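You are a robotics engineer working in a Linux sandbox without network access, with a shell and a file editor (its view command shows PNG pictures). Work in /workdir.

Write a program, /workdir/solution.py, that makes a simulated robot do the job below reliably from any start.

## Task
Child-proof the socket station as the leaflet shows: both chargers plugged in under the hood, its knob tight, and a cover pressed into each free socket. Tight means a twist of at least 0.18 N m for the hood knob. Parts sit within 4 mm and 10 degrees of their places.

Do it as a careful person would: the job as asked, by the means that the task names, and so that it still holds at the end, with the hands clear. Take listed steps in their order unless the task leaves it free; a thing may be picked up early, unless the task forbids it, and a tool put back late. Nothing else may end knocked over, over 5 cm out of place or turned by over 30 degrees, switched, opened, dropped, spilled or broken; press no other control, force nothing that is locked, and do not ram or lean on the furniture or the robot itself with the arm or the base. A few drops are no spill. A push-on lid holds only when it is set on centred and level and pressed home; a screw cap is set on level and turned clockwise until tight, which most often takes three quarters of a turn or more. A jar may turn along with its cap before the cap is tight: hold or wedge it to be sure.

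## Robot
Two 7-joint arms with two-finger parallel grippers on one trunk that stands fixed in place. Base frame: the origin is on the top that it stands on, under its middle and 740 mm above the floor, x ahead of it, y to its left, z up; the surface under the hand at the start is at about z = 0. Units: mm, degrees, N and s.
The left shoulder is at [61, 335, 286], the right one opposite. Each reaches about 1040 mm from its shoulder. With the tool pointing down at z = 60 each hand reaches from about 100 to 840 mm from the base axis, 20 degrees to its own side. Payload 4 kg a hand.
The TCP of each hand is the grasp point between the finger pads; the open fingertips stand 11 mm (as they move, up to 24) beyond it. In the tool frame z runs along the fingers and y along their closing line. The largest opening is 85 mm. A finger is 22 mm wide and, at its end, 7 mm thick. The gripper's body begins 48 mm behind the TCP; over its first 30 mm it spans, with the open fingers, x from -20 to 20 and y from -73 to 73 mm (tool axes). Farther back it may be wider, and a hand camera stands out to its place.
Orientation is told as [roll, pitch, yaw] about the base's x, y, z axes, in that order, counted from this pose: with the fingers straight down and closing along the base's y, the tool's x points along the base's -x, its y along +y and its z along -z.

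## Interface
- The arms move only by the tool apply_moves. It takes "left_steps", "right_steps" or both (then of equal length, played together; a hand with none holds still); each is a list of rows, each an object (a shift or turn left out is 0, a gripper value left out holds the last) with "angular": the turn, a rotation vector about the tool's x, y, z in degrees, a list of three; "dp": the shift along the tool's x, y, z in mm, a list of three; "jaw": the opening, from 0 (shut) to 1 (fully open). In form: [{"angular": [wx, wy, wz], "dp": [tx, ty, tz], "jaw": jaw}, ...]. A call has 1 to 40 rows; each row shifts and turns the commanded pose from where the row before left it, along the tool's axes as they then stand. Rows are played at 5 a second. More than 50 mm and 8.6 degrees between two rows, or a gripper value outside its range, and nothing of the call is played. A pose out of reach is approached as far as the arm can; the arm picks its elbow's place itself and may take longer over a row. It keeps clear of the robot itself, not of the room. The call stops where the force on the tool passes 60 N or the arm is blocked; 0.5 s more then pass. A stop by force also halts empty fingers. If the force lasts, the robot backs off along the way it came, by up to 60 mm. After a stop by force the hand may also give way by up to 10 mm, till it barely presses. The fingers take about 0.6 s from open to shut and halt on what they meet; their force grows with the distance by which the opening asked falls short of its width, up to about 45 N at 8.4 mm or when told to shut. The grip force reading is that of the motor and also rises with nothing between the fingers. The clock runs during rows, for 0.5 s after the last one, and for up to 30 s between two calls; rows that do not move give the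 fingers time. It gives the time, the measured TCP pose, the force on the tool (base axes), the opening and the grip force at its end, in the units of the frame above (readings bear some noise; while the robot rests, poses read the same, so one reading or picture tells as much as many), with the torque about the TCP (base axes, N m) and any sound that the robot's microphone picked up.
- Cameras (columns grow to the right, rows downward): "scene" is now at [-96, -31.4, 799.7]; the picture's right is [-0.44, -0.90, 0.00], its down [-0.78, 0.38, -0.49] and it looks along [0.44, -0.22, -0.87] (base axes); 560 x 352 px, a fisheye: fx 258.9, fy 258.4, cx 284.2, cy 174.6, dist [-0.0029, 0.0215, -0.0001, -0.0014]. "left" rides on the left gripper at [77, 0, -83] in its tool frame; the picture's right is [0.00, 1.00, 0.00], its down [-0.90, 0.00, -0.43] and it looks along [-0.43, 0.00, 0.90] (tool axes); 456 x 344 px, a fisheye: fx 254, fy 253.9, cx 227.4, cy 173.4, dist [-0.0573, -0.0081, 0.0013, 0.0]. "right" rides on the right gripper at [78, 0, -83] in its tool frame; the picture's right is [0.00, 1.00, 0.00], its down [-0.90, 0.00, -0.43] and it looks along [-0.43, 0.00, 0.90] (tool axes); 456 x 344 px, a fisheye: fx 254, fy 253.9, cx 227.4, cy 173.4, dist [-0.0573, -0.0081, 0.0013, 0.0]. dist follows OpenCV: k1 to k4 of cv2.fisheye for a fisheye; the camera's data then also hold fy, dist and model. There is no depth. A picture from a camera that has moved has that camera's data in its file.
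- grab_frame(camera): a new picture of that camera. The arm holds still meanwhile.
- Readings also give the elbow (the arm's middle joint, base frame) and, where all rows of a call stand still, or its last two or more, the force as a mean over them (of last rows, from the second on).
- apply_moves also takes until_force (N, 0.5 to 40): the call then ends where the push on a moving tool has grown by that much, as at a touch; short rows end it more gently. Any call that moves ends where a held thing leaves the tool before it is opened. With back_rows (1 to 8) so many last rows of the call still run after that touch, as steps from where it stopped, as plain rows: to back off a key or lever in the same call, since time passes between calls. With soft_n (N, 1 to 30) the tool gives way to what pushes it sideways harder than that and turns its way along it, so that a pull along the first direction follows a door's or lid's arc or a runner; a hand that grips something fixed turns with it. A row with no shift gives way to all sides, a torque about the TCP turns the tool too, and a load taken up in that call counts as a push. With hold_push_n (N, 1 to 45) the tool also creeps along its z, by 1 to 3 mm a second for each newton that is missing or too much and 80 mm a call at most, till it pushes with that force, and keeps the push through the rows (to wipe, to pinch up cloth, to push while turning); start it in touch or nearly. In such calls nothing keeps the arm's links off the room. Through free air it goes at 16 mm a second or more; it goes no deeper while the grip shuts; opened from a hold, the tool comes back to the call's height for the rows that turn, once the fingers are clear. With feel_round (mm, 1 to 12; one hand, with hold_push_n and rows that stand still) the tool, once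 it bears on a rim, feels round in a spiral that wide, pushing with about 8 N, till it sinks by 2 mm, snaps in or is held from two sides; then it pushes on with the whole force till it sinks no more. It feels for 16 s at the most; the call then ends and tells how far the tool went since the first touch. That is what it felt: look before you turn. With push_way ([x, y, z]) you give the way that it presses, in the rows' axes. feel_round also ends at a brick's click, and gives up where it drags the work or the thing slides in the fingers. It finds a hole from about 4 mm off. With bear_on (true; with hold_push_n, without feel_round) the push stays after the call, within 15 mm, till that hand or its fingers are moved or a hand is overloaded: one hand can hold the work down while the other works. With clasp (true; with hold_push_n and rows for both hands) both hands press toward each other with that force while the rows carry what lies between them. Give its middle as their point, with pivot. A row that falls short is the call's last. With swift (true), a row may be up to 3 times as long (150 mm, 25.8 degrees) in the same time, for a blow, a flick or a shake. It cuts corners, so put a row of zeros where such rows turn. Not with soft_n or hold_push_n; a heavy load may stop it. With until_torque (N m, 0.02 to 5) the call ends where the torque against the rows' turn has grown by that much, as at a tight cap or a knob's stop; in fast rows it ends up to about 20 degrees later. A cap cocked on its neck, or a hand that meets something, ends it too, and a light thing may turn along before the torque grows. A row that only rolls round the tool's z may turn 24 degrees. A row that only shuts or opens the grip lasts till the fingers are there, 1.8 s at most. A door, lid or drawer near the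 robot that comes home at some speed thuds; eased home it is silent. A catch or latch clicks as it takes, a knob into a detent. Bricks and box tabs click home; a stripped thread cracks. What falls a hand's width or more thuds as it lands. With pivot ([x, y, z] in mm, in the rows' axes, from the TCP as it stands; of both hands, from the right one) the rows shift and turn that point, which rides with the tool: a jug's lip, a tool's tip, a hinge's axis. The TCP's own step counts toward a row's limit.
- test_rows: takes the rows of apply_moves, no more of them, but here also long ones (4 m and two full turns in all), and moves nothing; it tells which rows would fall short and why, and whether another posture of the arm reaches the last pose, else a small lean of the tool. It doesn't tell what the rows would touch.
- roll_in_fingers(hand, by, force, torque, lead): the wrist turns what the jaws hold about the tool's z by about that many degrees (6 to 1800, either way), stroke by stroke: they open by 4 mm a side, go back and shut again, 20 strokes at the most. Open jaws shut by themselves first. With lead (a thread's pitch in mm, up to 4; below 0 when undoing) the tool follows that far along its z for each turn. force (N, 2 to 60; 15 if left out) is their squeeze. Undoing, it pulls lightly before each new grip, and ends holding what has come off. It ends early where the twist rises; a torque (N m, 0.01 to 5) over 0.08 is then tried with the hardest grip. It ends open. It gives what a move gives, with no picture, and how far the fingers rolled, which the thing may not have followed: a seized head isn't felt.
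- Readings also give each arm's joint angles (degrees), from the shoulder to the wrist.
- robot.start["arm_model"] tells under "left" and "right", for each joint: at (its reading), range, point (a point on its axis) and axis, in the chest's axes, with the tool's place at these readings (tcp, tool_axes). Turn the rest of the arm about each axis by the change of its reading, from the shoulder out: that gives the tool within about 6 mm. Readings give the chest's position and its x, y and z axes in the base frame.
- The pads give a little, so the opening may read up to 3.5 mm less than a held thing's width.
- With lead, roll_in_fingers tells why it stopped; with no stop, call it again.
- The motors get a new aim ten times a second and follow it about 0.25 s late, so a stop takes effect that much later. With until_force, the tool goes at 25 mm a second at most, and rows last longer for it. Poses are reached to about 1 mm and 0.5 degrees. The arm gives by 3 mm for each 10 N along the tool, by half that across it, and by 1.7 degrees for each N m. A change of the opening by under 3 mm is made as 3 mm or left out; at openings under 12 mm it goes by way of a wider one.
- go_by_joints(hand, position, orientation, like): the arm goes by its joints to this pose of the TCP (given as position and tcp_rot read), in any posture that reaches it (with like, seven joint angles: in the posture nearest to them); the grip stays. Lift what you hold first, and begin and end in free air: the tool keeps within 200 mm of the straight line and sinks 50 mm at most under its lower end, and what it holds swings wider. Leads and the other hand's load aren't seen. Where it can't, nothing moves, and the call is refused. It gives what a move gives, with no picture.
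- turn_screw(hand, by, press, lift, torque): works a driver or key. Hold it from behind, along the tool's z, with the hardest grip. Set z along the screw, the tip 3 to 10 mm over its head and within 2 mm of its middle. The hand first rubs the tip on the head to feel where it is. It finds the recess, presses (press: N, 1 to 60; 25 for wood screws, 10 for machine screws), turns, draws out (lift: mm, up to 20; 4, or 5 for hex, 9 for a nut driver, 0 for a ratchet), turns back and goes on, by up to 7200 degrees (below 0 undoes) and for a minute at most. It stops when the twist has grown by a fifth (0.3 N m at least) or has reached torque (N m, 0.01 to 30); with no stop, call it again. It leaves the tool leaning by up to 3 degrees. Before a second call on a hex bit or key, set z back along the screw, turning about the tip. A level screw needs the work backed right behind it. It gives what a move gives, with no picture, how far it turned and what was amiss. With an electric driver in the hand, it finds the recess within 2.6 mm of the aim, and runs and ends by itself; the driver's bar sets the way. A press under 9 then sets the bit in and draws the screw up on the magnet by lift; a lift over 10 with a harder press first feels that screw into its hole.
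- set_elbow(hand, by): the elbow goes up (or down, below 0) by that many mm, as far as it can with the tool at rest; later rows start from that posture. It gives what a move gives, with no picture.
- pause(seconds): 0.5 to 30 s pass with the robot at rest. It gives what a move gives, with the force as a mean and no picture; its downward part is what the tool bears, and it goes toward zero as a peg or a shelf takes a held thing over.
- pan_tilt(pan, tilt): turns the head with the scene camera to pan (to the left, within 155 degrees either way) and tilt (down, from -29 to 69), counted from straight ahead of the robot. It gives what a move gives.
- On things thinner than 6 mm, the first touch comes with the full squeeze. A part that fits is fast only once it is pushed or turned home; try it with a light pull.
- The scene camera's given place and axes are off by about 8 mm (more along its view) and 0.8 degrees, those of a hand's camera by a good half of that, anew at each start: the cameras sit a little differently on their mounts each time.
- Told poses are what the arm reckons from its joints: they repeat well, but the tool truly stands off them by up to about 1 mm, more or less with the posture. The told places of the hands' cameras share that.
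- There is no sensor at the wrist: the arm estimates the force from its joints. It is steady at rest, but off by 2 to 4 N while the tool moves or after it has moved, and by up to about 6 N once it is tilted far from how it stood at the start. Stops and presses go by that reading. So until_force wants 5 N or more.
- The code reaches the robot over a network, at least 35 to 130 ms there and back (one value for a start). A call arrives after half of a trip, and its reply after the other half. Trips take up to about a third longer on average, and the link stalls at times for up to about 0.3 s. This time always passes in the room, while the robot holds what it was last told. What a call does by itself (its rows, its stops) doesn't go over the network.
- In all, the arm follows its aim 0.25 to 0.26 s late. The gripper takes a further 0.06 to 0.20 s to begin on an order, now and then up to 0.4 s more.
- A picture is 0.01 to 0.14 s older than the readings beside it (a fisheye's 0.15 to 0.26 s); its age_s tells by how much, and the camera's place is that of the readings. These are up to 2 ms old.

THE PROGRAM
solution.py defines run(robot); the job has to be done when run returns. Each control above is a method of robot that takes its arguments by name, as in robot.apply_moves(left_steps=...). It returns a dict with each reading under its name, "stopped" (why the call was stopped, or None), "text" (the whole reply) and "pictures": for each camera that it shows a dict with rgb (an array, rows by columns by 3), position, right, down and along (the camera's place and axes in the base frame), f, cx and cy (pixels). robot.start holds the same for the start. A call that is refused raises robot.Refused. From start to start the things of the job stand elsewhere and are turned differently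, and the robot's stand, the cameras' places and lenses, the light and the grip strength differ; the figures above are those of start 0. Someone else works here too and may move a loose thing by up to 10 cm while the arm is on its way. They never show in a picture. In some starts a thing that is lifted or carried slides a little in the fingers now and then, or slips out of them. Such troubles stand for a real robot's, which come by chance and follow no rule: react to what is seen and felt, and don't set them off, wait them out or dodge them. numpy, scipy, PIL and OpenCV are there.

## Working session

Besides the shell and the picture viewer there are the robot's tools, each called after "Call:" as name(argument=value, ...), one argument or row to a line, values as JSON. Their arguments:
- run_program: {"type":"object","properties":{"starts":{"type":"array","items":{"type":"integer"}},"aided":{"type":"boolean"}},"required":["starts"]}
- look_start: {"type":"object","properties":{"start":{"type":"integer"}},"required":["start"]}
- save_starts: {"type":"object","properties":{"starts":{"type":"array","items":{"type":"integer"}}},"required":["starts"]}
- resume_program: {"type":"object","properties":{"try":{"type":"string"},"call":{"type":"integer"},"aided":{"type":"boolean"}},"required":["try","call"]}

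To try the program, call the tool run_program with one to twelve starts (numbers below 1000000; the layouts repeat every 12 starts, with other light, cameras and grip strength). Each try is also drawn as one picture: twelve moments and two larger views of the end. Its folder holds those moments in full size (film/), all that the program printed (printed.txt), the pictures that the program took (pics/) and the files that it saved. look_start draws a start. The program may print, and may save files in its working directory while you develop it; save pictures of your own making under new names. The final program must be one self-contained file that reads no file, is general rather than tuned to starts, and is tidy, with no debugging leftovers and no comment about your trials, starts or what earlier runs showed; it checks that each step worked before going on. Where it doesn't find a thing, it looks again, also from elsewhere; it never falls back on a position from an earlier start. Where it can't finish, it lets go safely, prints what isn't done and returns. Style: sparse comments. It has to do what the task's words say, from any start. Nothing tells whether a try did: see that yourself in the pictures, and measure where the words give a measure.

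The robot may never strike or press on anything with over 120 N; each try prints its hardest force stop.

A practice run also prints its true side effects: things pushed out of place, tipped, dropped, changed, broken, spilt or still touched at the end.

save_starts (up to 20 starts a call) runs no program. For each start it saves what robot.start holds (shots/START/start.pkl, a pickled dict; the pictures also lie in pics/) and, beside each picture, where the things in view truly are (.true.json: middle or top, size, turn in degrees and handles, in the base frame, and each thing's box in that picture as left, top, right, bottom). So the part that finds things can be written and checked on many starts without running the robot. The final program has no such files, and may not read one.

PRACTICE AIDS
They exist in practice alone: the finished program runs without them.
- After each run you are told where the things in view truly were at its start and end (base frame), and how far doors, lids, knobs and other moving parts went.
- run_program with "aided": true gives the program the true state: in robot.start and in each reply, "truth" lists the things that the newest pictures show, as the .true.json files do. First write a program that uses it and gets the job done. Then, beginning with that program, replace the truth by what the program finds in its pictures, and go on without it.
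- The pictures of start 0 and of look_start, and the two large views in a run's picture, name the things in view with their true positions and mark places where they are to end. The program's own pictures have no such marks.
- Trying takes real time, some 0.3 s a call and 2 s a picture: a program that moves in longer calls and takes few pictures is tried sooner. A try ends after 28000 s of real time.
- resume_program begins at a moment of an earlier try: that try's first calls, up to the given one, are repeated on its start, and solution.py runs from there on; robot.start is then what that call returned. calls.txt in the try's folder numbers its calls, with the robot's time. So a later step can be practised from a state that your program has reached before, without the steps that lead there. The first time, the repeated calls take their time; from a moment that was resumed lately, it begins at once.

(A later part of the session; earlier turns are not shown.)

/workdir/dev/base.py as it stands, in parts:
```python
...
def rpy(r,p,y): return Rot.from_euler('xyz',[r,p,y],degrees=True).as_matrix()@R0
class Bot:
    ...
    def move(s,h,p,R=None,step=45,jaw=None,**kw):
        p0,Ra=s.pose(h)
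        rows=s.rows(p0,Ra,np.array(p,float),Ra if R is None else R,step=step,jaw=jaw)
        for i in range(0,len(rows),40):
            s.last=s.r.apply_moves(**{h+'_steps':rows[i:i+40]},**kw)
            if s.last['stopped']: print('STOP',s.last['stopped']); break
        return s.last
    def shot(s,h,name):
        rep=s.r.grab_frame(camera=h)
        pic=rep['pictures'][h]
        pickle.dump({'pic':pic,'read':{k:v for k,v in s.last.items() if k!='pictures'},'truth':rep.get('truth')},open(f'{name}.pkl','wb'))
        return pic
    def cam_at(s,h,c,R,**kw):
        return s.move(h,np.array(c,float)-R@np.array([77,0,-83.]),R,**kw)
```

```bash
cd /workdir; ls -R runs/003_start1 | head -80; cat runs/003_start1/calls.txt | head -20
cat > dev/view.py <<'E'
import sys,pickle,cv2,numpy as np
out=sys.argv[1]; sc=float(sys.argv[2]); cols=int(sys.argv[3]); rot=int(sys.argv[4])
ims=[]
for f in sys.argv[5:]:
    im=pickle.load(open(f,'rb'))['pic']['rgb'][...,::-1] if f.endswith('pkl') else cv2.imread(f)
    if rot: im=im[::-1,::-1]
    im=cv2.resize(np.ascontiguousarray(im),None,fx=sc,fy=sc,interpolation=cv2.INTER_CUBIC)
    cv2.putText(im,f.split('/')[-1],(5,15),0,0.5,(0,255,255),1)
    ims.append(im)
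H=max(i.shape[0] for i in ims);W=max(i.shape[1] for i in ims)
ims=[np.pad(i,((0,H-i.shape[0]),(0,W-i.shape[1]),(0,0))) for i in ims]
while len(ims)%cols: ims.append(ims[0]*0)
cv2.imwrite(out,np.vstack([np.hstack(ims[i:i+cols]) for i in range(0,len(ims),cols)]))
E
D=$(dirname $(find runs/003_start1 -name l0.pkl)); echo $D
python3 dev/view.py dev/v1.png 3 1 1 $D/l0.pkl;  python3 dev/view.py dev/v2.png 2 2 1 $D/l[1-4].pkl; python3 dev/view.py dev/v3.png 2 2 1 $D/l[56].pkl
```

```text
runs/003_start1:
a0.pkl
b0.pkl
b1.pkl
b2.pkl
c0.pkl
c1.pkl
c2.pkl
c3.pkl
c4.pkl
calls.txt
film
film.png
l0.pkl
l1.pkl
l2.pkl
l3.pkl
l4.pkl
l5.pkl
l6.pkl
pics
printed.txt
solution.py

runs/003_start1/film:
00_0s.png
01_6s.png
02_6s.png
03_12s.png
04_17s.png
05_17s.png
06_23s.png
07_23s.png
08_29s.png
09_35s.png
10_35s.png
11_38s.png

runs/003_start1/pics:
000_left.json
000_left.png
000_right.json
000_right.png
000_scene.json
000_scene.png
002_left.json
002_left.png
004_right.json
004_right.png
007_right.json
007_right.png
009_right.json
009_right.png
011_right.json
011_right.png
014_right.json
014_right.png
018_right.json
018_right.png
021_right.json
021_right.png
025_right.json
025_right.png
027_right.json
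027_right.png
029_right.json
029_right.png
033_left.json
033_left.png
035_left.json
035_left.png
038_left.json
038_left.png
040_left.json
040_left.png
042_left.json
042_left.png
1 1.4 s apply_moves
2 1.4 s grab_frame
3 3.7 s apply_moves
4 3.8 s grab_frame
5 5.8 s apply_moves
6 5.9 s grab_frame
7 7.8 s apply_moves
8 7.9 s grab_frame
9 9.9 s apply_moves
10 10.0 s grab_frame
11 11.9 s apply_moves
12 12.0 s grab_frame
13 15.8 s apply_moves
14 17.2 s apply_moves
15 17.2 s grab_frame
16 18.0 s apply_moves
17 19.1 s apply_moves
18 19.2 s grab_frame
19 21.7 s apply_moves
20 23.0 s apply_moves
runs/003_start1
```

View /workdir/dev/v1.png

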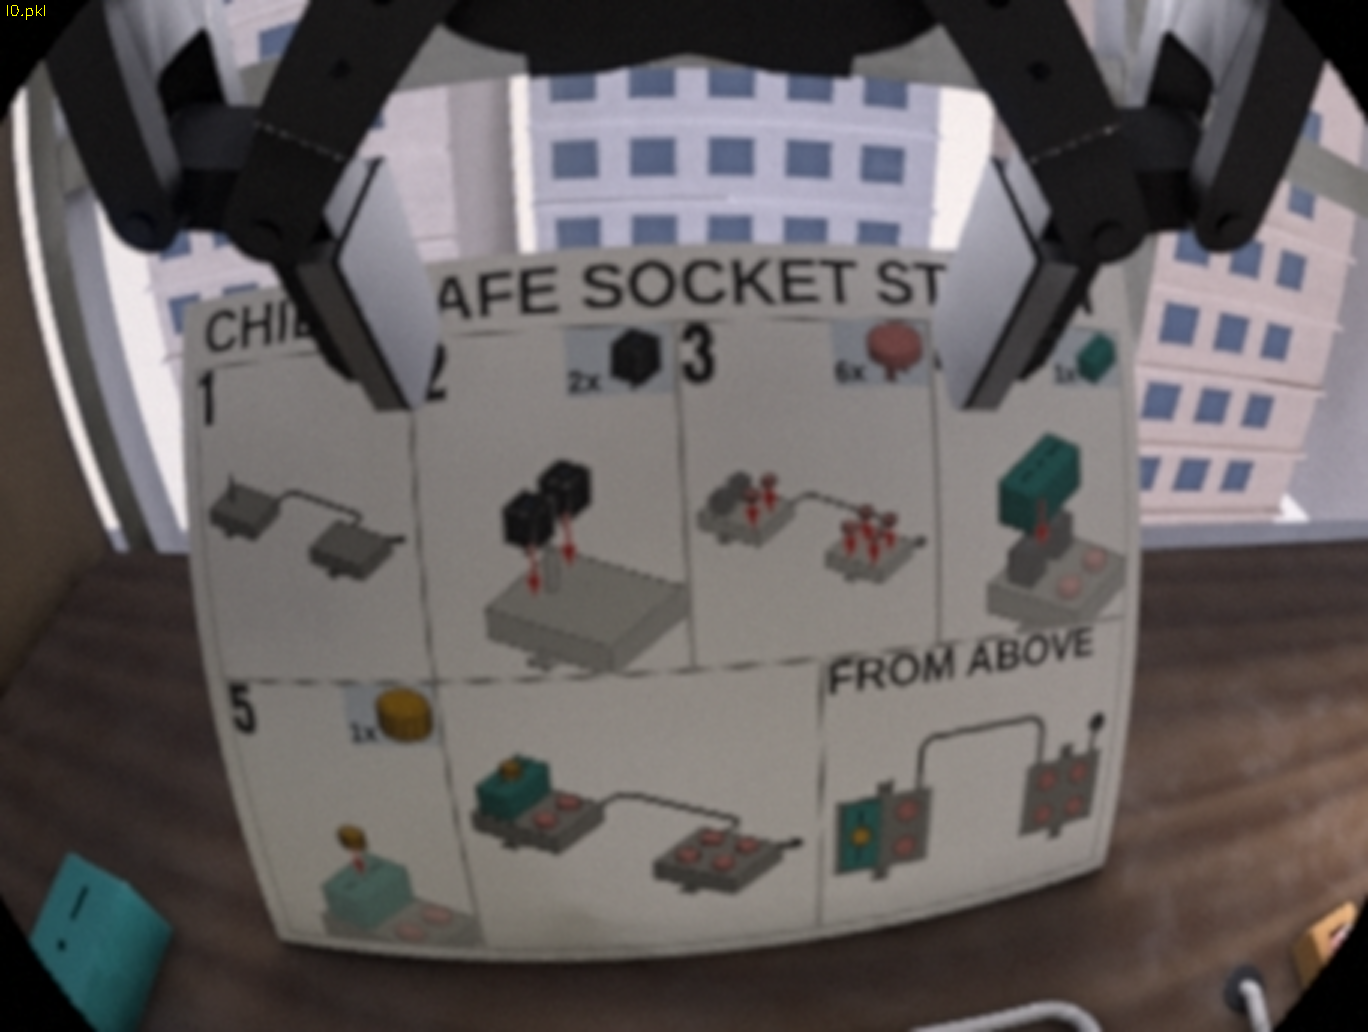

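View /workdir/dev/v2.png

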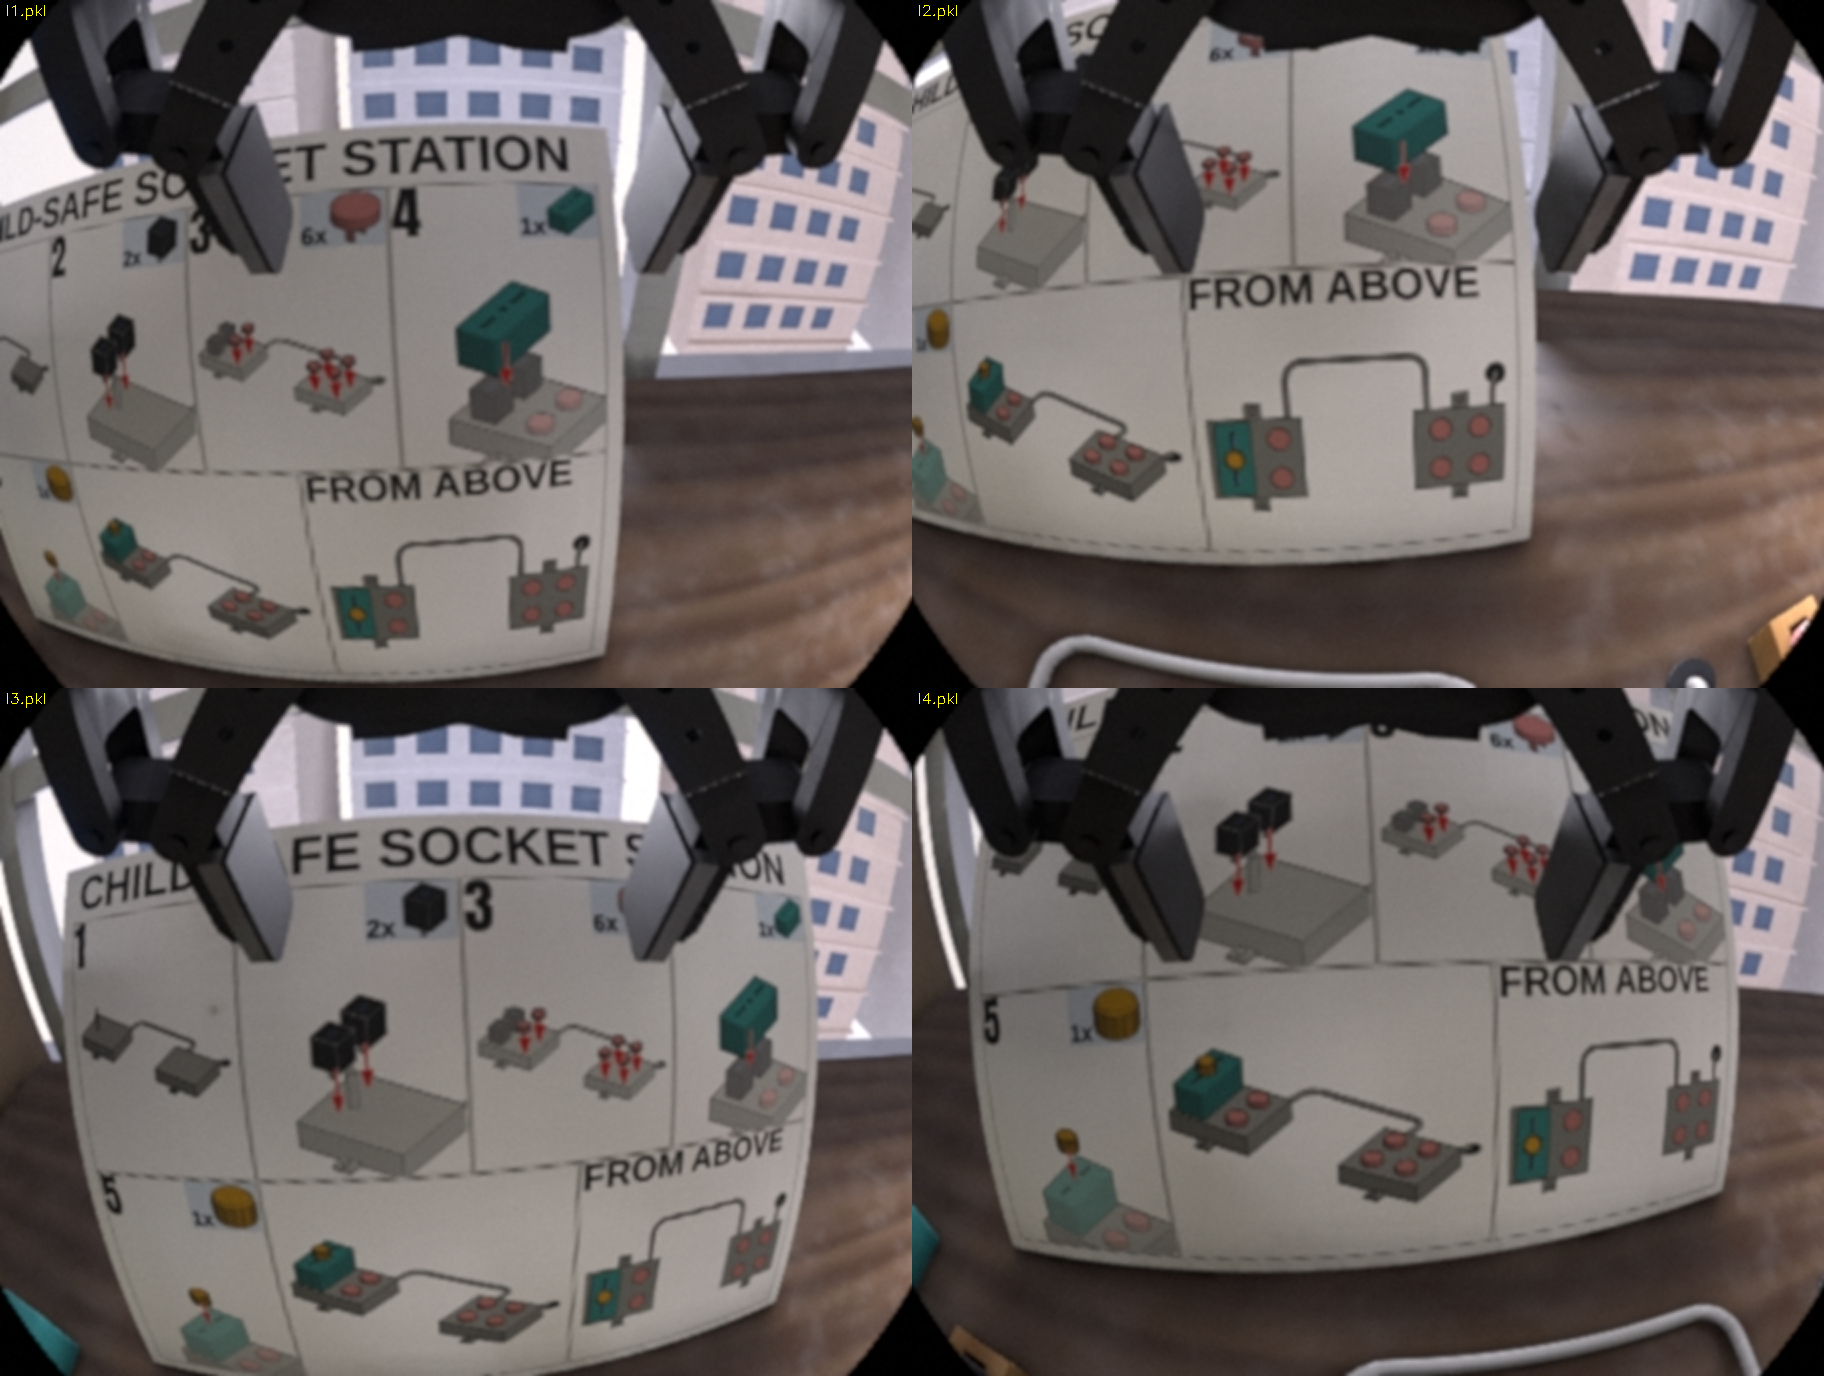

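```bash
cd /workdir; D=runs/003_start1; python3 dev/view.py dev/v1.png 2 2 1 $D/b0.pkl $D/b1.pkl $D/b2.pkl $D/c0.pkl;  python3 dev/view.py dev/v2.png 2 2 1 $D/c[1-4].pkl
```

```text
(no output)
```

View /workdir/dev/v1.png

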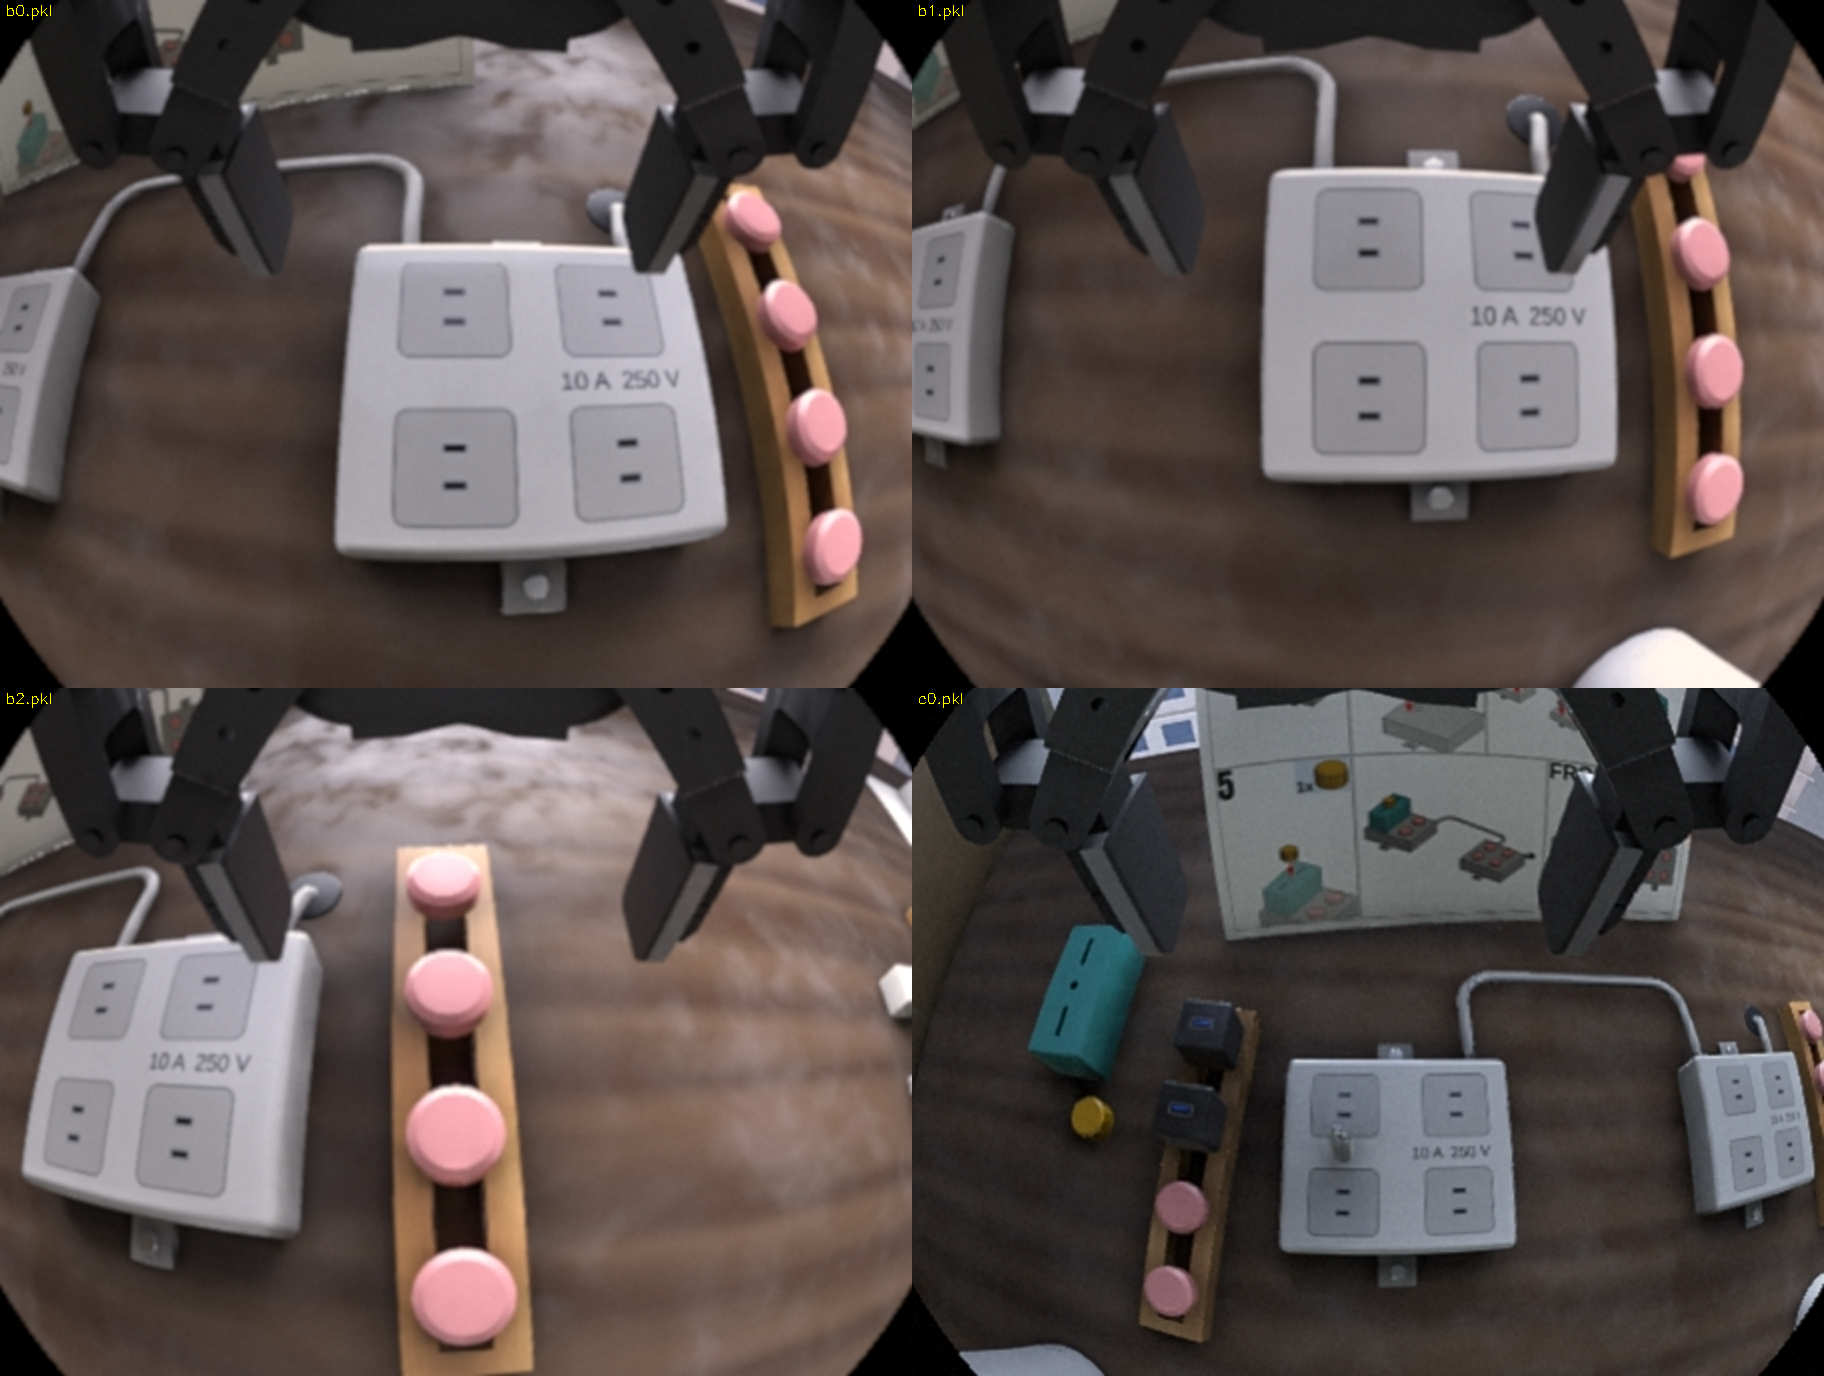

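View /workdir/dev/v2.png

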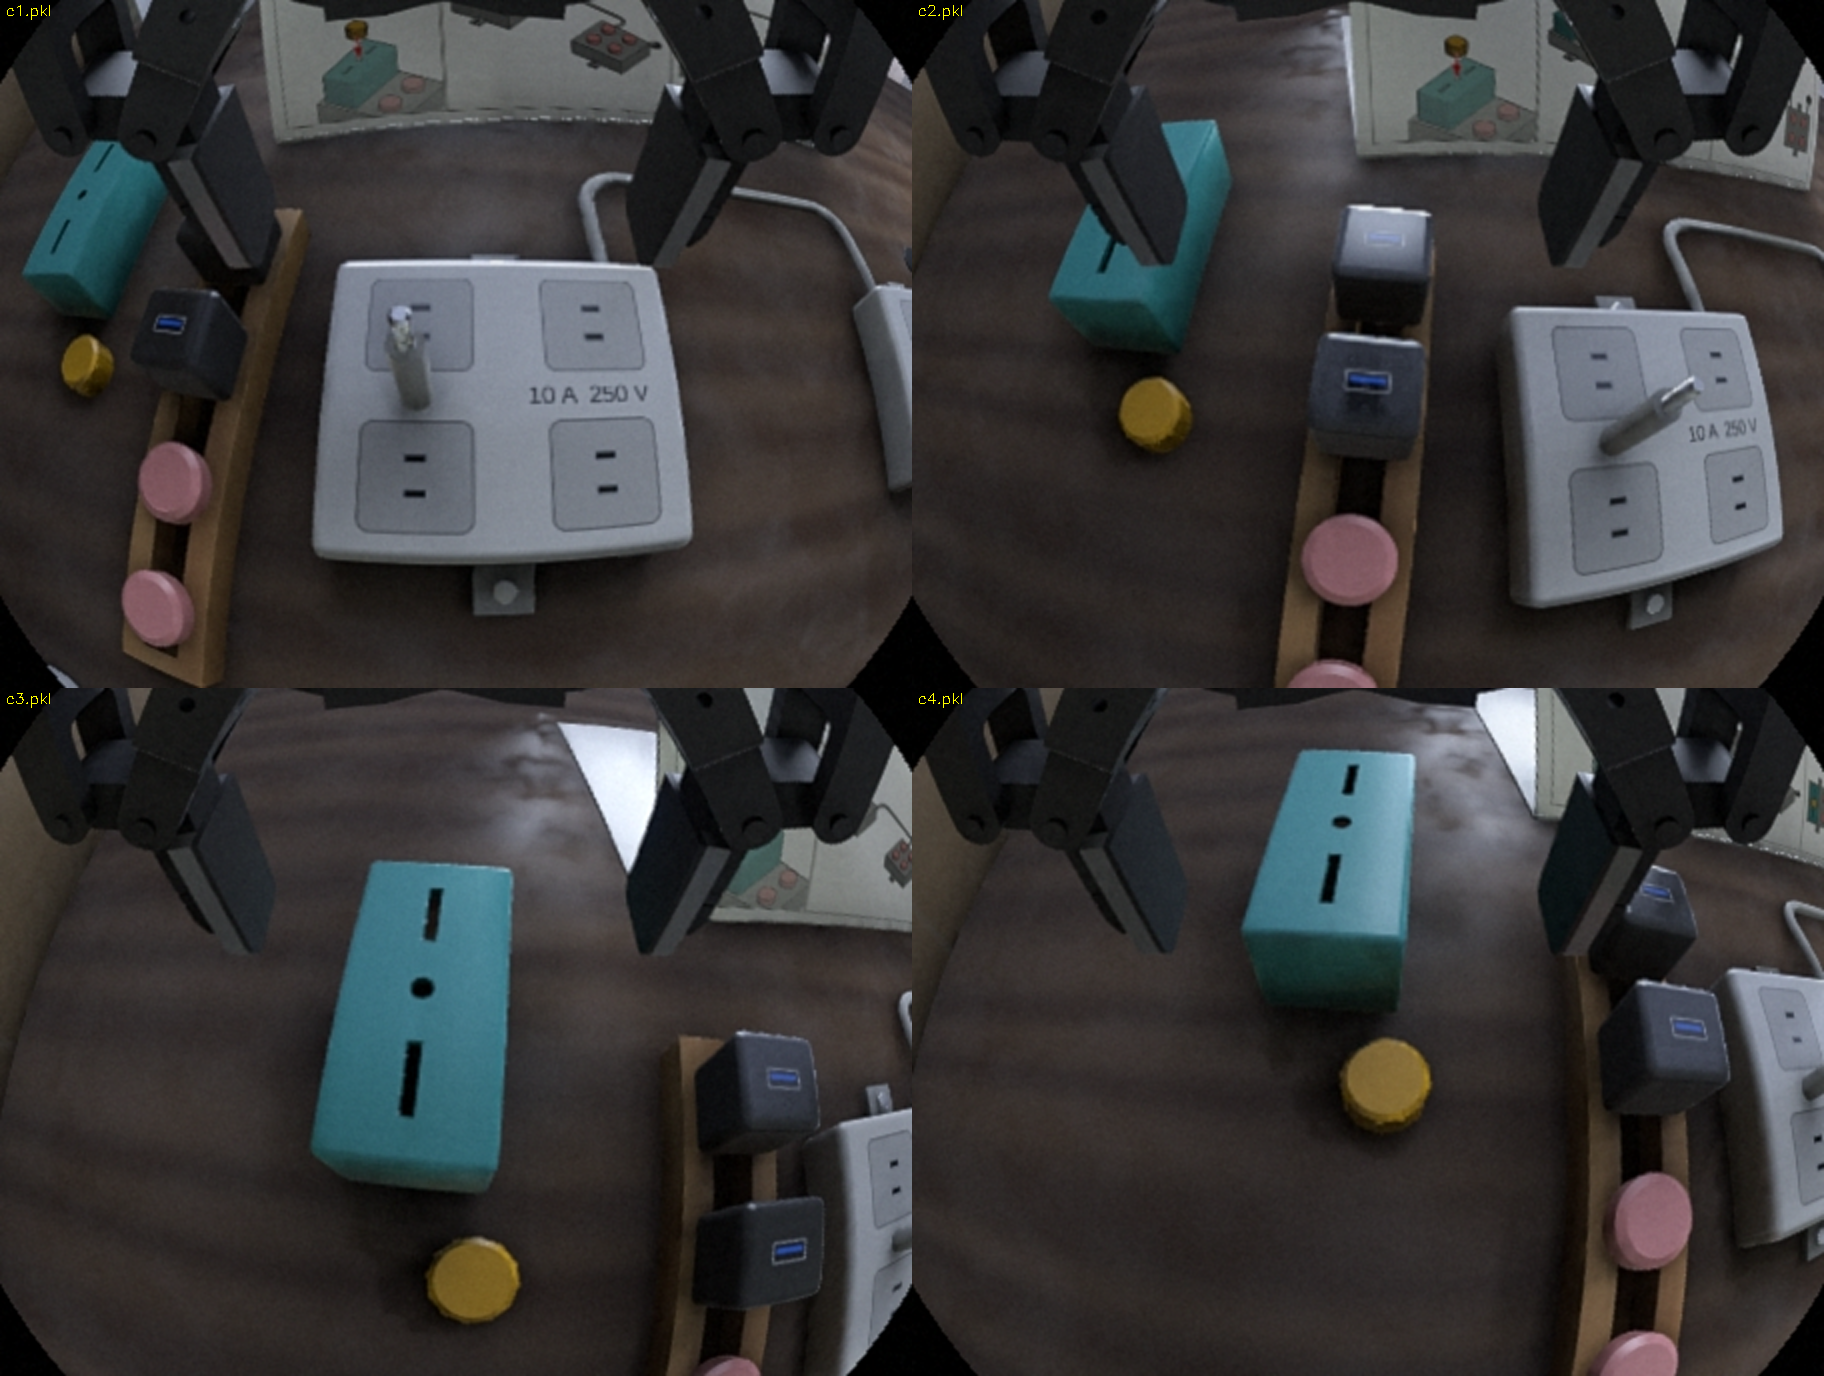

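```bash
cd /workdir; cat dev/base.py > solution.py; cat >> solution.py <<'E'
def run(robot):
    b=Bot(robot)
    def pr(tag,h='left'):
        r=b.last; print(tag,r['time'],r[h+'_position'],r[h+'_tcp_rot'],r[h+'_contact_force'],r[h+'_width'],r[h+'_gripper_force'],r[h+'_joint angles'],r['stopped'])
    b.move('left',[280,110,200],rpy(0,0,0)); pr('move')
    for i in range(2):
        b.last=robot.pause(seconds=0.5); pr('pause')
    for i in range(3):
        b.last=robot.apply_moves(left_steps=[{}]); pr('zero')
    for i in range(5):
        b.last=robot.apply_moves(left_steps=[{'dp':[0.3,0,0]}]); pr('x-.3')
    for i in range(5):
        b.last=robot.apply_moves(left_steps=[{'dp':[0,-0.3,0]}]); pr('y-.3')
    for i in range(3):
        b.last=robot.apply_moves(left_steps=[{'angular':[0,0.3,0]}]); pr('ay')
    for h,c in (('left',[270,95,35]),('right',[272,-210,35])):
        i=0
        for (roll,pitch,yaw,d) in ((0,0,0,220),(0,15,0,170),(0,10,45,200),(0,10,90,200),(0,10,135,220),(0,20,180,220),(20,10,90,200),(0,-10,60,220),(-20,10,10,200),(20,10,10,200)):
            R=rpy(0,0,yaw)@np.eye(3)
            R=Rot.from_euler('z',yaw,degrees=True).as_matrix()@rpy(roll,pitch,0)
            along=R@np.array([-.43,0,.9])
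            b.cam_at(h,np.array(c)-d*along,R)
            b.last=robot.pause(seconds=0.5); pr(f'view{i}',h)
            b.shot(h,f'{h}{i}'); i+=1
        b.move(h,[300,330 if h=='left' else -330,250],rpy(0,0,0))
    b.move('right',[180,-100,80],rpy(0,0,0))
    for w in (85,70,54,44,33,20,0):
        b.move('right',[180,-100,34],rpy(0,0,0),jaw=w/85)
        b.last=robot.pause(seconds=1)
        b.move('right',[180,-100,0],rpy(0,0,0),step=1.0,until_force=6); pr(f'touch {w}','right')
    print(b.last['text'])
    b.move('right',[180,-100,100],rpy(0,0,0))
E
```

```text
(no output)
```

Call:
run_program(
  starts=[1],
)

```text
start 1: the program ran to its end; ended at 126 s after 104 calls; force stops 0; side effects: none; picture: runs/004_start1/film.png
truly, at the start (base frame, mm): charger hood middle [379.0, 328.0, 25.0], turned -95.0 degrees; wall charger middle [342.0, 212.0, 34.0], turned -96.0 degrees; wall charger middle [287.0, 218.0, 34.0], turned -96.0 degrees; socket cover middle [231.0, 223.0, 21.0], turned -96.0 degrees; socket cover middle [175.0, 229.0, 21.0], turned -96.0 degrees; socket cover middle [358.0, -336.0, 21.0], turned -88.0 degrees; socket cover middle [302.0, -338.0, 21.0], turned -88.0 degrees; socket cover middle [246.0, -340.0, 21.0], turned -88.0 degrees; socket cover middle [191.0, -342.0, 21.0], turned -88.0 degrees; hood knob middle [289.0, 311.0, 9.0], turned 172.0 degrees; socket leaflet middle [561.0, 24.0, 133.0], turned -85.0 degrees; plug rail middle [274.0, -339.0, 11.0], turned -88.0 degrees; plug rail middle [259.0, 221.0, 11.0], turned -96.0 degrees
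truly, at the end (base frame, mm): charger hood middle [379.0, 328.0, 25.0], turned -95.0 degrees; wall charger middle [342.0, 212.0, 34.0], turned -96.0 degrees; wall charger middle [287.0, 218.0, 34.0], turned -96.0 degrees; socket cover middle [231.0, 223.0, 21.0], turned -96.0 degrees; socket cover middle [175.0, 229.0, 21.0], turned -96.0 degrees; socket cover middle [358.0, -336.0, 21.0], turned -88.0 degrees; socket cover middle [302.0, -338.0, 21.0], turned -88.0 degrees; socket cover middle [246.0, -340.0, 21.0], turned -88.0 degrees; socket cover middle [191.0, -342.0, 21.0], turned -88.0 degrees; hood knob middle [289.0, 311.0, 9.0], turned 172.0 degrees; plug rail middle [259.0, 221.0, 11.0], turned -96.0 degrees; plug rail middle [274.0, -339.0, 11.0], turned -88.0 degrees; socket leaflet middle [561.0, 24.0, 133.0], turned -85.0 degrees
 46.8, -54.7, 140.1, 79.1, 37.4, 35.1] stopped in row 14 (right hand): the force on the tool changed by as much as was asked; the commanded pose now lies on the row's line, as far along as the tool got
STOP stopped in row 13 (right hand): the force on the tool changed by as much as was asked; the commanded pose now lies on the row's line, as far along as the tool got
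touch 33 114.0 [180.3, -99.7, 23.1] [0.0, -0.1, 0.0] [-0.2, -1.0, 0.9] 33.3 0.0 [24.2, 46.5, -54.8, 139.9, 78.3, 37.3, 36.2] stopped in row 13 (right hand): the force on the tool changed by as much as was asked; the commanded pose now lies on the row's line, as far along as the tool got
STOP stopped in row 12 (right hand): the force on the tool changed by as much as was asked; the commanded pose now lies on the row's line, as far along as the tool got
touch 20 119.7 [179.8, -99.9, 24.3] [0.1, 0.4, 0.1] [-0.4, -0.4, 0.7] 20.4 0.1 [23.6, 46.4, -55.0, 139.8, 77.5, 37.0, 37.3] stopped in row 12 (right hand): the force on the tool changed by as much as was asked; the commanded pose now lies on the row's line, as far along as the tool got
STOP stopped in row 13 (right hand): the force on the tool changed by as much as was asked; the commanded pose now lies on the row's line, as far along as the tool got
touch 0 125.1 [180.2, -100.0, 23.8] [0.0, -0.1, 0.0] [0.4, -0.5, 1.3] 0.0 35.1 [24.3, 46.2, -54.6, 139.9, 78.1, 37.0, 36.4] stopped in row 13 (right hand): the force on the tool changed by as much as was asked; the commanded pose now lies on the row's line, as far along as the tool got
time: 125.1
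left_position: [300.9, 330.1, 250.5]
left_tcp_rot: [0.1, 0.0, 0.2]
left_contact_force: [-0.3, -0.4, 1.2]
left_moment: [0.01, -0.08, 0.01]
left_width: 85.2
left_gripper_force: 0.0
left_joint angles: [-81.1, 28.8, -109.0, 121.2, 28.8, 71.5, 139.4]
left_elbow: [77.0, 527.1, 656.9]
right_position: [180.2, -100.0, 23.8]
right_tcp_rot: [0.0, -0.1, 0.0]
right_contact_force: [0.4, -0.5, 1.3]
right_moment: [0.09, 0.11, 0.26]
right_width: 0.0
right_gripper_force: 35.1
right_joint angles: [24.3, 46.2, -54.6, 139.9, 78.1, 37.0, 36.4]
right_elbow: [337.0, -213.9, 581.1]
right joints allow a turn about the tool's z of: [360.0, -140.0]
chest position: [-0.2, 0.2, 285.8]
chest axes: [[1.0, 0.0, 0.0], [0.0, 1.0, 0.0], [0.0, 0.0, 1.0]]
head pan, tilt: [-4.6, 44.7]
stopped in row 13 (right hand): the force on the tool changed by as much as was asked; the commanded pose now lies on the row's line, as far along as the tool got
```

```bash
cd /workdir; cat $(ls -d runs/* | tail -1)/printed.txt
```

```text
move 1.7 [279.6, 110.2, 199.9] [0.0, -0.1, 0.0] [-0.2, -0.8, 1.9] 85.2 0.1 [1.6, 14.5, -51.5, 118.0, 14.2, 53.7, 119.2] None
pause 2.8 [280.0, 110.1, 200.2] [0.0, 0.0, 0.0] [-0.2, -0.8, 1.9] 85.2 0.1 [1.5, 14.5, -51.6, 118.0, 14.1, 53.7, 119.4] None
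pause 3.8 [280.0, 110.1, 200.2] [0.0, 0.0, 0.0] [-0.2, -0.8, 1.9] 85.2 0.1 [1.5, 14.5, -51.6, 118.0, 14.1, 53.7, 119.4] None
zero 4.5 [280.0, 110.1, 200.2] [0.0, 0.0, 0.0] [-0.2, -0.8, 1.9] 85.2 0.1 [1.5, 14.5, -51.6, 118.0, 14.1, 53.7, 119.4] None
zero 5.3 [280.0, 110.1, 200.2] [0.0, 0.0, 0.0] [-0.2, -0.8, 1.9] 85.2 0.1 [1.5, 14.5, -51.6, 118.0, 14.1, 53.7, 119.4] None
zero 6.0 [280.0, 110.1, 200.2] [0.0, 0.0, 0.0] [-0.2, -0.8, 1.9] 85.2 0.2 [1.5, 14.5, -51.6, 118.0, 14.1, 53.7, 119.4] None
x-.3 6.8 [280.0, 110.1, 200.2] [0.0, 0.0, 0.0] [-0.2, -0.8, 1.9] 85.2 0.2 [1.5, 14.5, -51.6, 118.0, 14.1, 53.7, 119.4] None
x-.3 7.5 [280.0, 110.1, 200.2] [0.0, 0.0, 0.0] [-0.2, -0.8, 1.9] 85.2 0.1 [1.5, 14.5, -51.6, 118.0, 14.1, 53.7, 119.4] None
x-.3 8.3 [279.1, 110.1, 200.1] [0.0, 0.0, 0.0] [0.1, -0.3, 1.9] 85.2 0.1 [1.5, 14.4, -51.6, 118.1, 14.0, 53.6, 119.3] None
x-.3 9.0 [279.1, 110.0, 200.1] [0.0, 0.0, 0.0] [0.2, -0.3, 2.0] 85.2 0.0 [1.5, 14.4, -51.6, 118.1, 14.0, 53.6, 119.3] None
x-.3 9.8 [279.1, 110.0, 200.1] [0.0, 0.0, 0.0] [0.2, -0.3, 1.9] 85.2 0.0 [1.5, 14.4, -51.6, 118.1, 14.0, 53.6, 119.3] None
y-.3 10.5 [279.1, 110.0, 200.1] [0.0, 0.0, 0.0] [0.2, -0.3, 2.0] 85.2 0.1 [1.5, 14.4, -51.6, 118.1, 14.0, 53.6, 119.3] None
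y-.3 11.3 [279.1, 109.0, 200.3] [0.0, 0.0, 0.0] [-0.5, -0.5, 3.1] 85.2 0.0 [1.8, 14.5, -51.6, 118.0, 14.1, 53.7, 119.1] None
y-.3 12.0 [279.1, 109.1, 200.2] [0.0, 0.0, 0.0] [-0.5, -0.5, 3.1] 85.2 0.1 [1.7, 14.5, -51.6, 118.0, 14.1, 53.7, 119.1] None
y-.3 12.8 [279.1, 109.1, 200.3] [0.0, 0.0, 0.0] [-0.4, -0.5, 3.1] 85.2 0.1 [1.7, 14.5, -51.6, 118.0, 14.1, 53.7, 119.1] None
y-.3 13.5 [278.9, 107.9, 200.2] [0.0, 0.0, 0.0] [-0.3, -1.7, 2.3] 85.2 0.1 [2.0, 14.6, -51.6, 117.9, 14.2, 53.7, 118.9] None
ay 14.3 [278.9, 108.0, 200.1] [0.0, 0.0, 0.0] [-0.3, -1.6, 2.3] 85.2 0.1 [2.0, 14.6, -51.6, 117.9, 14.2, 53.7, 118.9] None
ay 15.0 [279.1, 108.0, 200.2] [0.0, 0.5, 0.0] [-1.6, -1.0, 2.0] 85.2 0.0 [1.8, 15.0, -51.6, 117.5, 14.0, 54.1, 119.2] None
ay 15.8 [279.2, 108.1, 200.1] [0.0, 1.0, 0.0] [-0.8, -1.1, 1.6] 85.2 0.1 [1.7, 15.3, -51.6, 117.2, 13.8, 54.5, 119.5] None
view0 17.8 [252.0, 95.1, 149.9] [0.0, -0.2, 0.1] [-1.3, 0.2, 2.9] 85.2 0.0 [12.3, 19.6, -47.8, 124.4, 21.3, 44.0, 106.0] None
view1 19.9 [291.4, 95.2, 101.2] [-0.1, 14.9, -0.2] [0.0, -0.8, 1.2] 85.2 0.2 [5.4, 38.1, -46.0, 113.7, 20.2, 50.5, 118.5] None
view2 22.8 [276.0, 100.2, 132.7] [0.2, 10.1, 45.1] [1.0, -1.3, 0.2] 85.2 0.1 [6.3, 22.8, -39.1, 123.8, 6.5, 38.9, 86.6] None
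view3 25.6 [270.1, 103.2, 131.5] [0.1, 9.9, 90.2] [-0.7, -1.3, 1.6] 85.2 0.0 [16.5, 15.2, -27.0, 131.8, -1.2, 27.9, 48.5] None
view4 28.5 [268.1, 97.2, 151.5] [-0.1, 10.5, 134.6] [0.8, 0.5, -0.2] 85.2 0.1 [37.7, 8.8, -12.3, 132.9, 5.9, 28.2, -9.2] None
view5 31.7 [247.9, 94.7, 149.6] [-0.2, 19.7, -179.7] [-1.6, 0.0, 0.6] 85.2 0.0 [92.8, 10.2, 25.8, 136.2, 28.4, 30.3, -92.1] None
view6 36.6 [302.7, 101.9, 126.2] [20.1, 10.1, 89.8] [-0.5, 0.2, 1.0] 85.2 0.0 [-0.2, 33.8, -38.4, 112.7, 1.1, 51.0, 56.0] None
view7 39.4 [251.2, 62.7, 144.7] [0.0, -10.3, 60.1] [-1.0, -1.7, 0.5] 85.2 0.1 [36.5, 23.9, -34.0, 116.8, 26.8, 53.0, 32.8] None
view8 42.8 [271.1, 128.7, 126.7] [-20.2, 9.9, 10.0] [-0.5, -1.9, 1.3] 85.2 0.1 [-32.4, 36.9, -73.6, 135.6, 32.0, 27.5, 105.5] None
view9 45.6 [281.8, 63.9, 125.2] [20.1, 10.0, 10.0] [0.0, 0.2, 1.1] 85.2 0.1 [20.1, 46.4, -51.7, 98.5, 30.3, 76.2, 88.7] None
view0 51.2 [254.2, -210.5, 150.5] [0.0, 0.0, 0.0] [-0.1, -1.1, 0.4] 85.2 0.1 [-13.3, 8.1, -48.4, 135.8, 9.6, 39.2, 137.6] None
view1 53.4 [294.2, -210.3, 101.2] [0.2, 14.9, 0.0] [0.4, 0.1, 1.2] 85.2 0.0 [-8.7, 30.5, -39.5, 123.5, 15.9, 46.7, 138.6] None
view2 56.3 [277.5, -204.0, 132.1] [-0.1, 10.2, 45.0] [-0.9, -0.2, 0.6] 85.2 0.0 [-8.2, 25.7, -53.2, 126.1, 26.6, 51.9, 161.9] None
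view3 59.1 [272.1, -201.9, 132.1] [0.1, 10.0, 89.9] [0.1, -1.8, 0.1] 85.2 0.0 [-14.6, 41.7, -82.4, 129.8, 49.9, 66.8, 170.7] None
view4 62.0 [269.7, -208.4, 151.2] [-0.2, 10.1, 134.9] [0.0, -0.5, 0.5] 85.2 0.1 [-3.0, 76.8, -122.3, 135.4, 56.5, 111.8, 175.0] None
view5 64.2 [260.3, -209.3, 149.7] [-1.2, 13.3, 149.7] [1.0, -0.5, 0.7] 85.2 0.1 [5.7, 79.2, -128.3, 140.5, 52.6, 117.4, 175.2] None
view6 67.7 [305.5, -203.3, 126.8] [19.7, 10.2, 90.2] [-0.7, 0.3, 0.9] 85.2 0.1 [-15.2, 83.7, -106.5, 111.9, 55.5, 108.4, 163.3] None
view7 70.5 [253.6, -241.4, 145.3] [0.0, -9.8, 60.0] [-0.7, -0.5, 0.0] 85.2 0.1 [-34.9, 69.0, -124.4, 144.7, 58.6, 85.3, 123.1] None
view8 73.8 [273.9, -176.2, 126.7] [-19.8, 10.0, 10.0] [-0.6, -0.6, 0.9] 85.2 0.1 [0.0, 57.2, -82.0, 117.5, 50.1, 87.6, 84.2] None
view9 76.4 [283.8, -241.2, 126.2] [19.9, 10.1, 9.9] [-0.9, 0.2, 0.9] 85.2 0.2 [-49.9, 75.0, -104.3, 129.7, 53.6, 75.1, 108.1] None
STOP stopped in row 25 (right hand): the force on the tool changed by as much as was asked; the commanded pose now lies on the row's line, as far along as the tool got
touch 85 88.0 [180.4, -100.8, 11.1] [0.0, 0.3, 0.0] [-0.6, -0.2, 2.5] 85.2 0.2 [24.5, 49.3, -53.9, 140.2, 82.8, 37.9, 32.7] stopped in row 25 (right hand): the force on the tool changed by as much as was asked; the commanded pose now lies on the row's line, as far along as the tool got
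STOP stopped in row 21 (right hand): the force on the tool changed by as much as was asked; the commanded pose now lies on the row's line, as far along as the tool got
touch 70 95.6 [180.3, -99.9, 16.1] [0.0, -0.2, 0.0] [-0.1, -0.6, 1.3] 70.5 0.3 [24.8, 48.1, -54.2, 140.1, 81.2, 37.8, 33.4] stopped in row 21 (right hand): the force on the tool changed by as much as was asked; the commanded pose now lies on the row's line, as far along as the tool got
STOP stopped in row 17 (right hand): the force on the tool changed by as much as was asked; the commanded pose now lies on the row's line, as far along as the tool got
touch 54 101.8 [180.3, -100.0, 20.2] [0.0, -0.1, 0.0] [0.6, 0.2, 1.9] 54.3 0.0 [24.4, 47.2, -54.6, 140.0, 79.6, 37.6, 34.9] stopped in row 17 (right hand): the force on the tool changed by as much as was asked; the commanded pose now lies on the row's line, as far along as the tool got
STOP stopped in row 14 (right hand): the force on the tool changed by as much as was asked; the commanded pose now lies on the row's line, as far along as the tool got
touch 44 108.0 [179.0, -100.3, 22.1] [0.0, -0.1, 0.0] [-0.2, -0.7, 1.8] 44.4 0.1 [24.5, 46.8, -54.7, 140.1, 79.1, 37.4, 35.1] stopped in row 14 (right hand): the force on the tool changed by as much as was asked; the commanded pose now lies on the row's line, as far along as the tool got
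STOP stopped in row 13 (right hand): the force on the tool changed by as much as was asked; the commanded pose now lies on the row's line, as far along as the tool got
touch 33 114.0 [180.3, -99.7, 23.1] [0.0, -0.1, 0.0] [-0.2, -1.0, 0.9] 33.3 0.0 [24.2, 46.5, -54.8, 139.9, 78.3, 37.3, 36.2] stopped in row 13 (right hand): the force on the tool changed by as much as was asked; the commanded pose now lies on the row's line, as far along as the tool got
STOP stopped in row 12 (right hand): the force on the tool changed by as much as was asked; the commanded pose now lies on the row's line, as far along as the tool got
touch 20 119.7 [179.8, -99.9, 24.3] [0.1, 0.4, 0.1] [-0.4, -0.4, 0.7] 20.4 0.1 [23.6, 46.4, -55.0, 139.8, 77.5, 37.0, 37.3] stopped in row 12 (right hand): the force on the tool changed by as much as was asked; the commanded pose now lies on the row's line, as far along as the tool got
STOP stopped in row 13 (right hand): the force on the tool changed by as much as was asked; the commanded pose now lies on the row's line, as far along as the tool got
touch 0 125.1 [180.2, -100.0, 23.8] [0.0, -0.1, 0.0] [0.4, -0.5, 1.3] 0.0 35.1 [24.3, 46.2, -54.6, 139.9, 78.1, 37.0, 36.4] stopped in row 13 (right hand): the force on the tool changed by as much as was asked; the commanded pose now lies on the row's line, as far along as the tool got
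time: 125.1
left_position: [300.9, 330.1, 250.5]
left_tcp_rot: [0.1, 0.0, 0.2]
left_contact_force: [-0.3, -0.4, 1.2]
left_moment: [0.01, -0.08, 0.01]
left_width: 85.2
left_gripper_force: 0.0
left_joint angles: [-81.1, 28.8, -109.0, 121.2, 28.8, 71.5, 139.4]
left_elbow: [77.0, 527.1, 656.9]
right_position: [180.2, -100.0, 23.8]
right_tcp_rot: [0.0, -0.1, 0.0]
right_contact_force: [0.4, -0.5, 1.3]
right_moment: [0.09, 0.11, 0.26]
right_width: 0.0
right_gripper_force: 35.1
right_joint angles: [24.3, 46.2, -54.6, 139.9, 78.1, 37.0, 36.4]
right_elbow: [337.0, -213.9, 581.1]
right joints allow a turn about the tool's z of: [360.0, -140.0]
chest position: [-0.2, 0.2, 285.8]
chest axes: [[1.0, 0.0, 0.0], [0.0, 1.0, 0.0], [0.0, 0.0, 1.0]]
head pan, tilt: [-4.6, 44.7]
stopped in row 13 (right hand): the force on the tool changed by as much as was asked; the commanded pose now lies on the row's line, as far along as the tool got
```

```bash
cd /workdir; D=runs/004_start1; python3 dev/view.py dev/v1.png 1 4 1 $D/left[0-9].pkl $D/right[0-9].pkl
```

```text
(no output)
```

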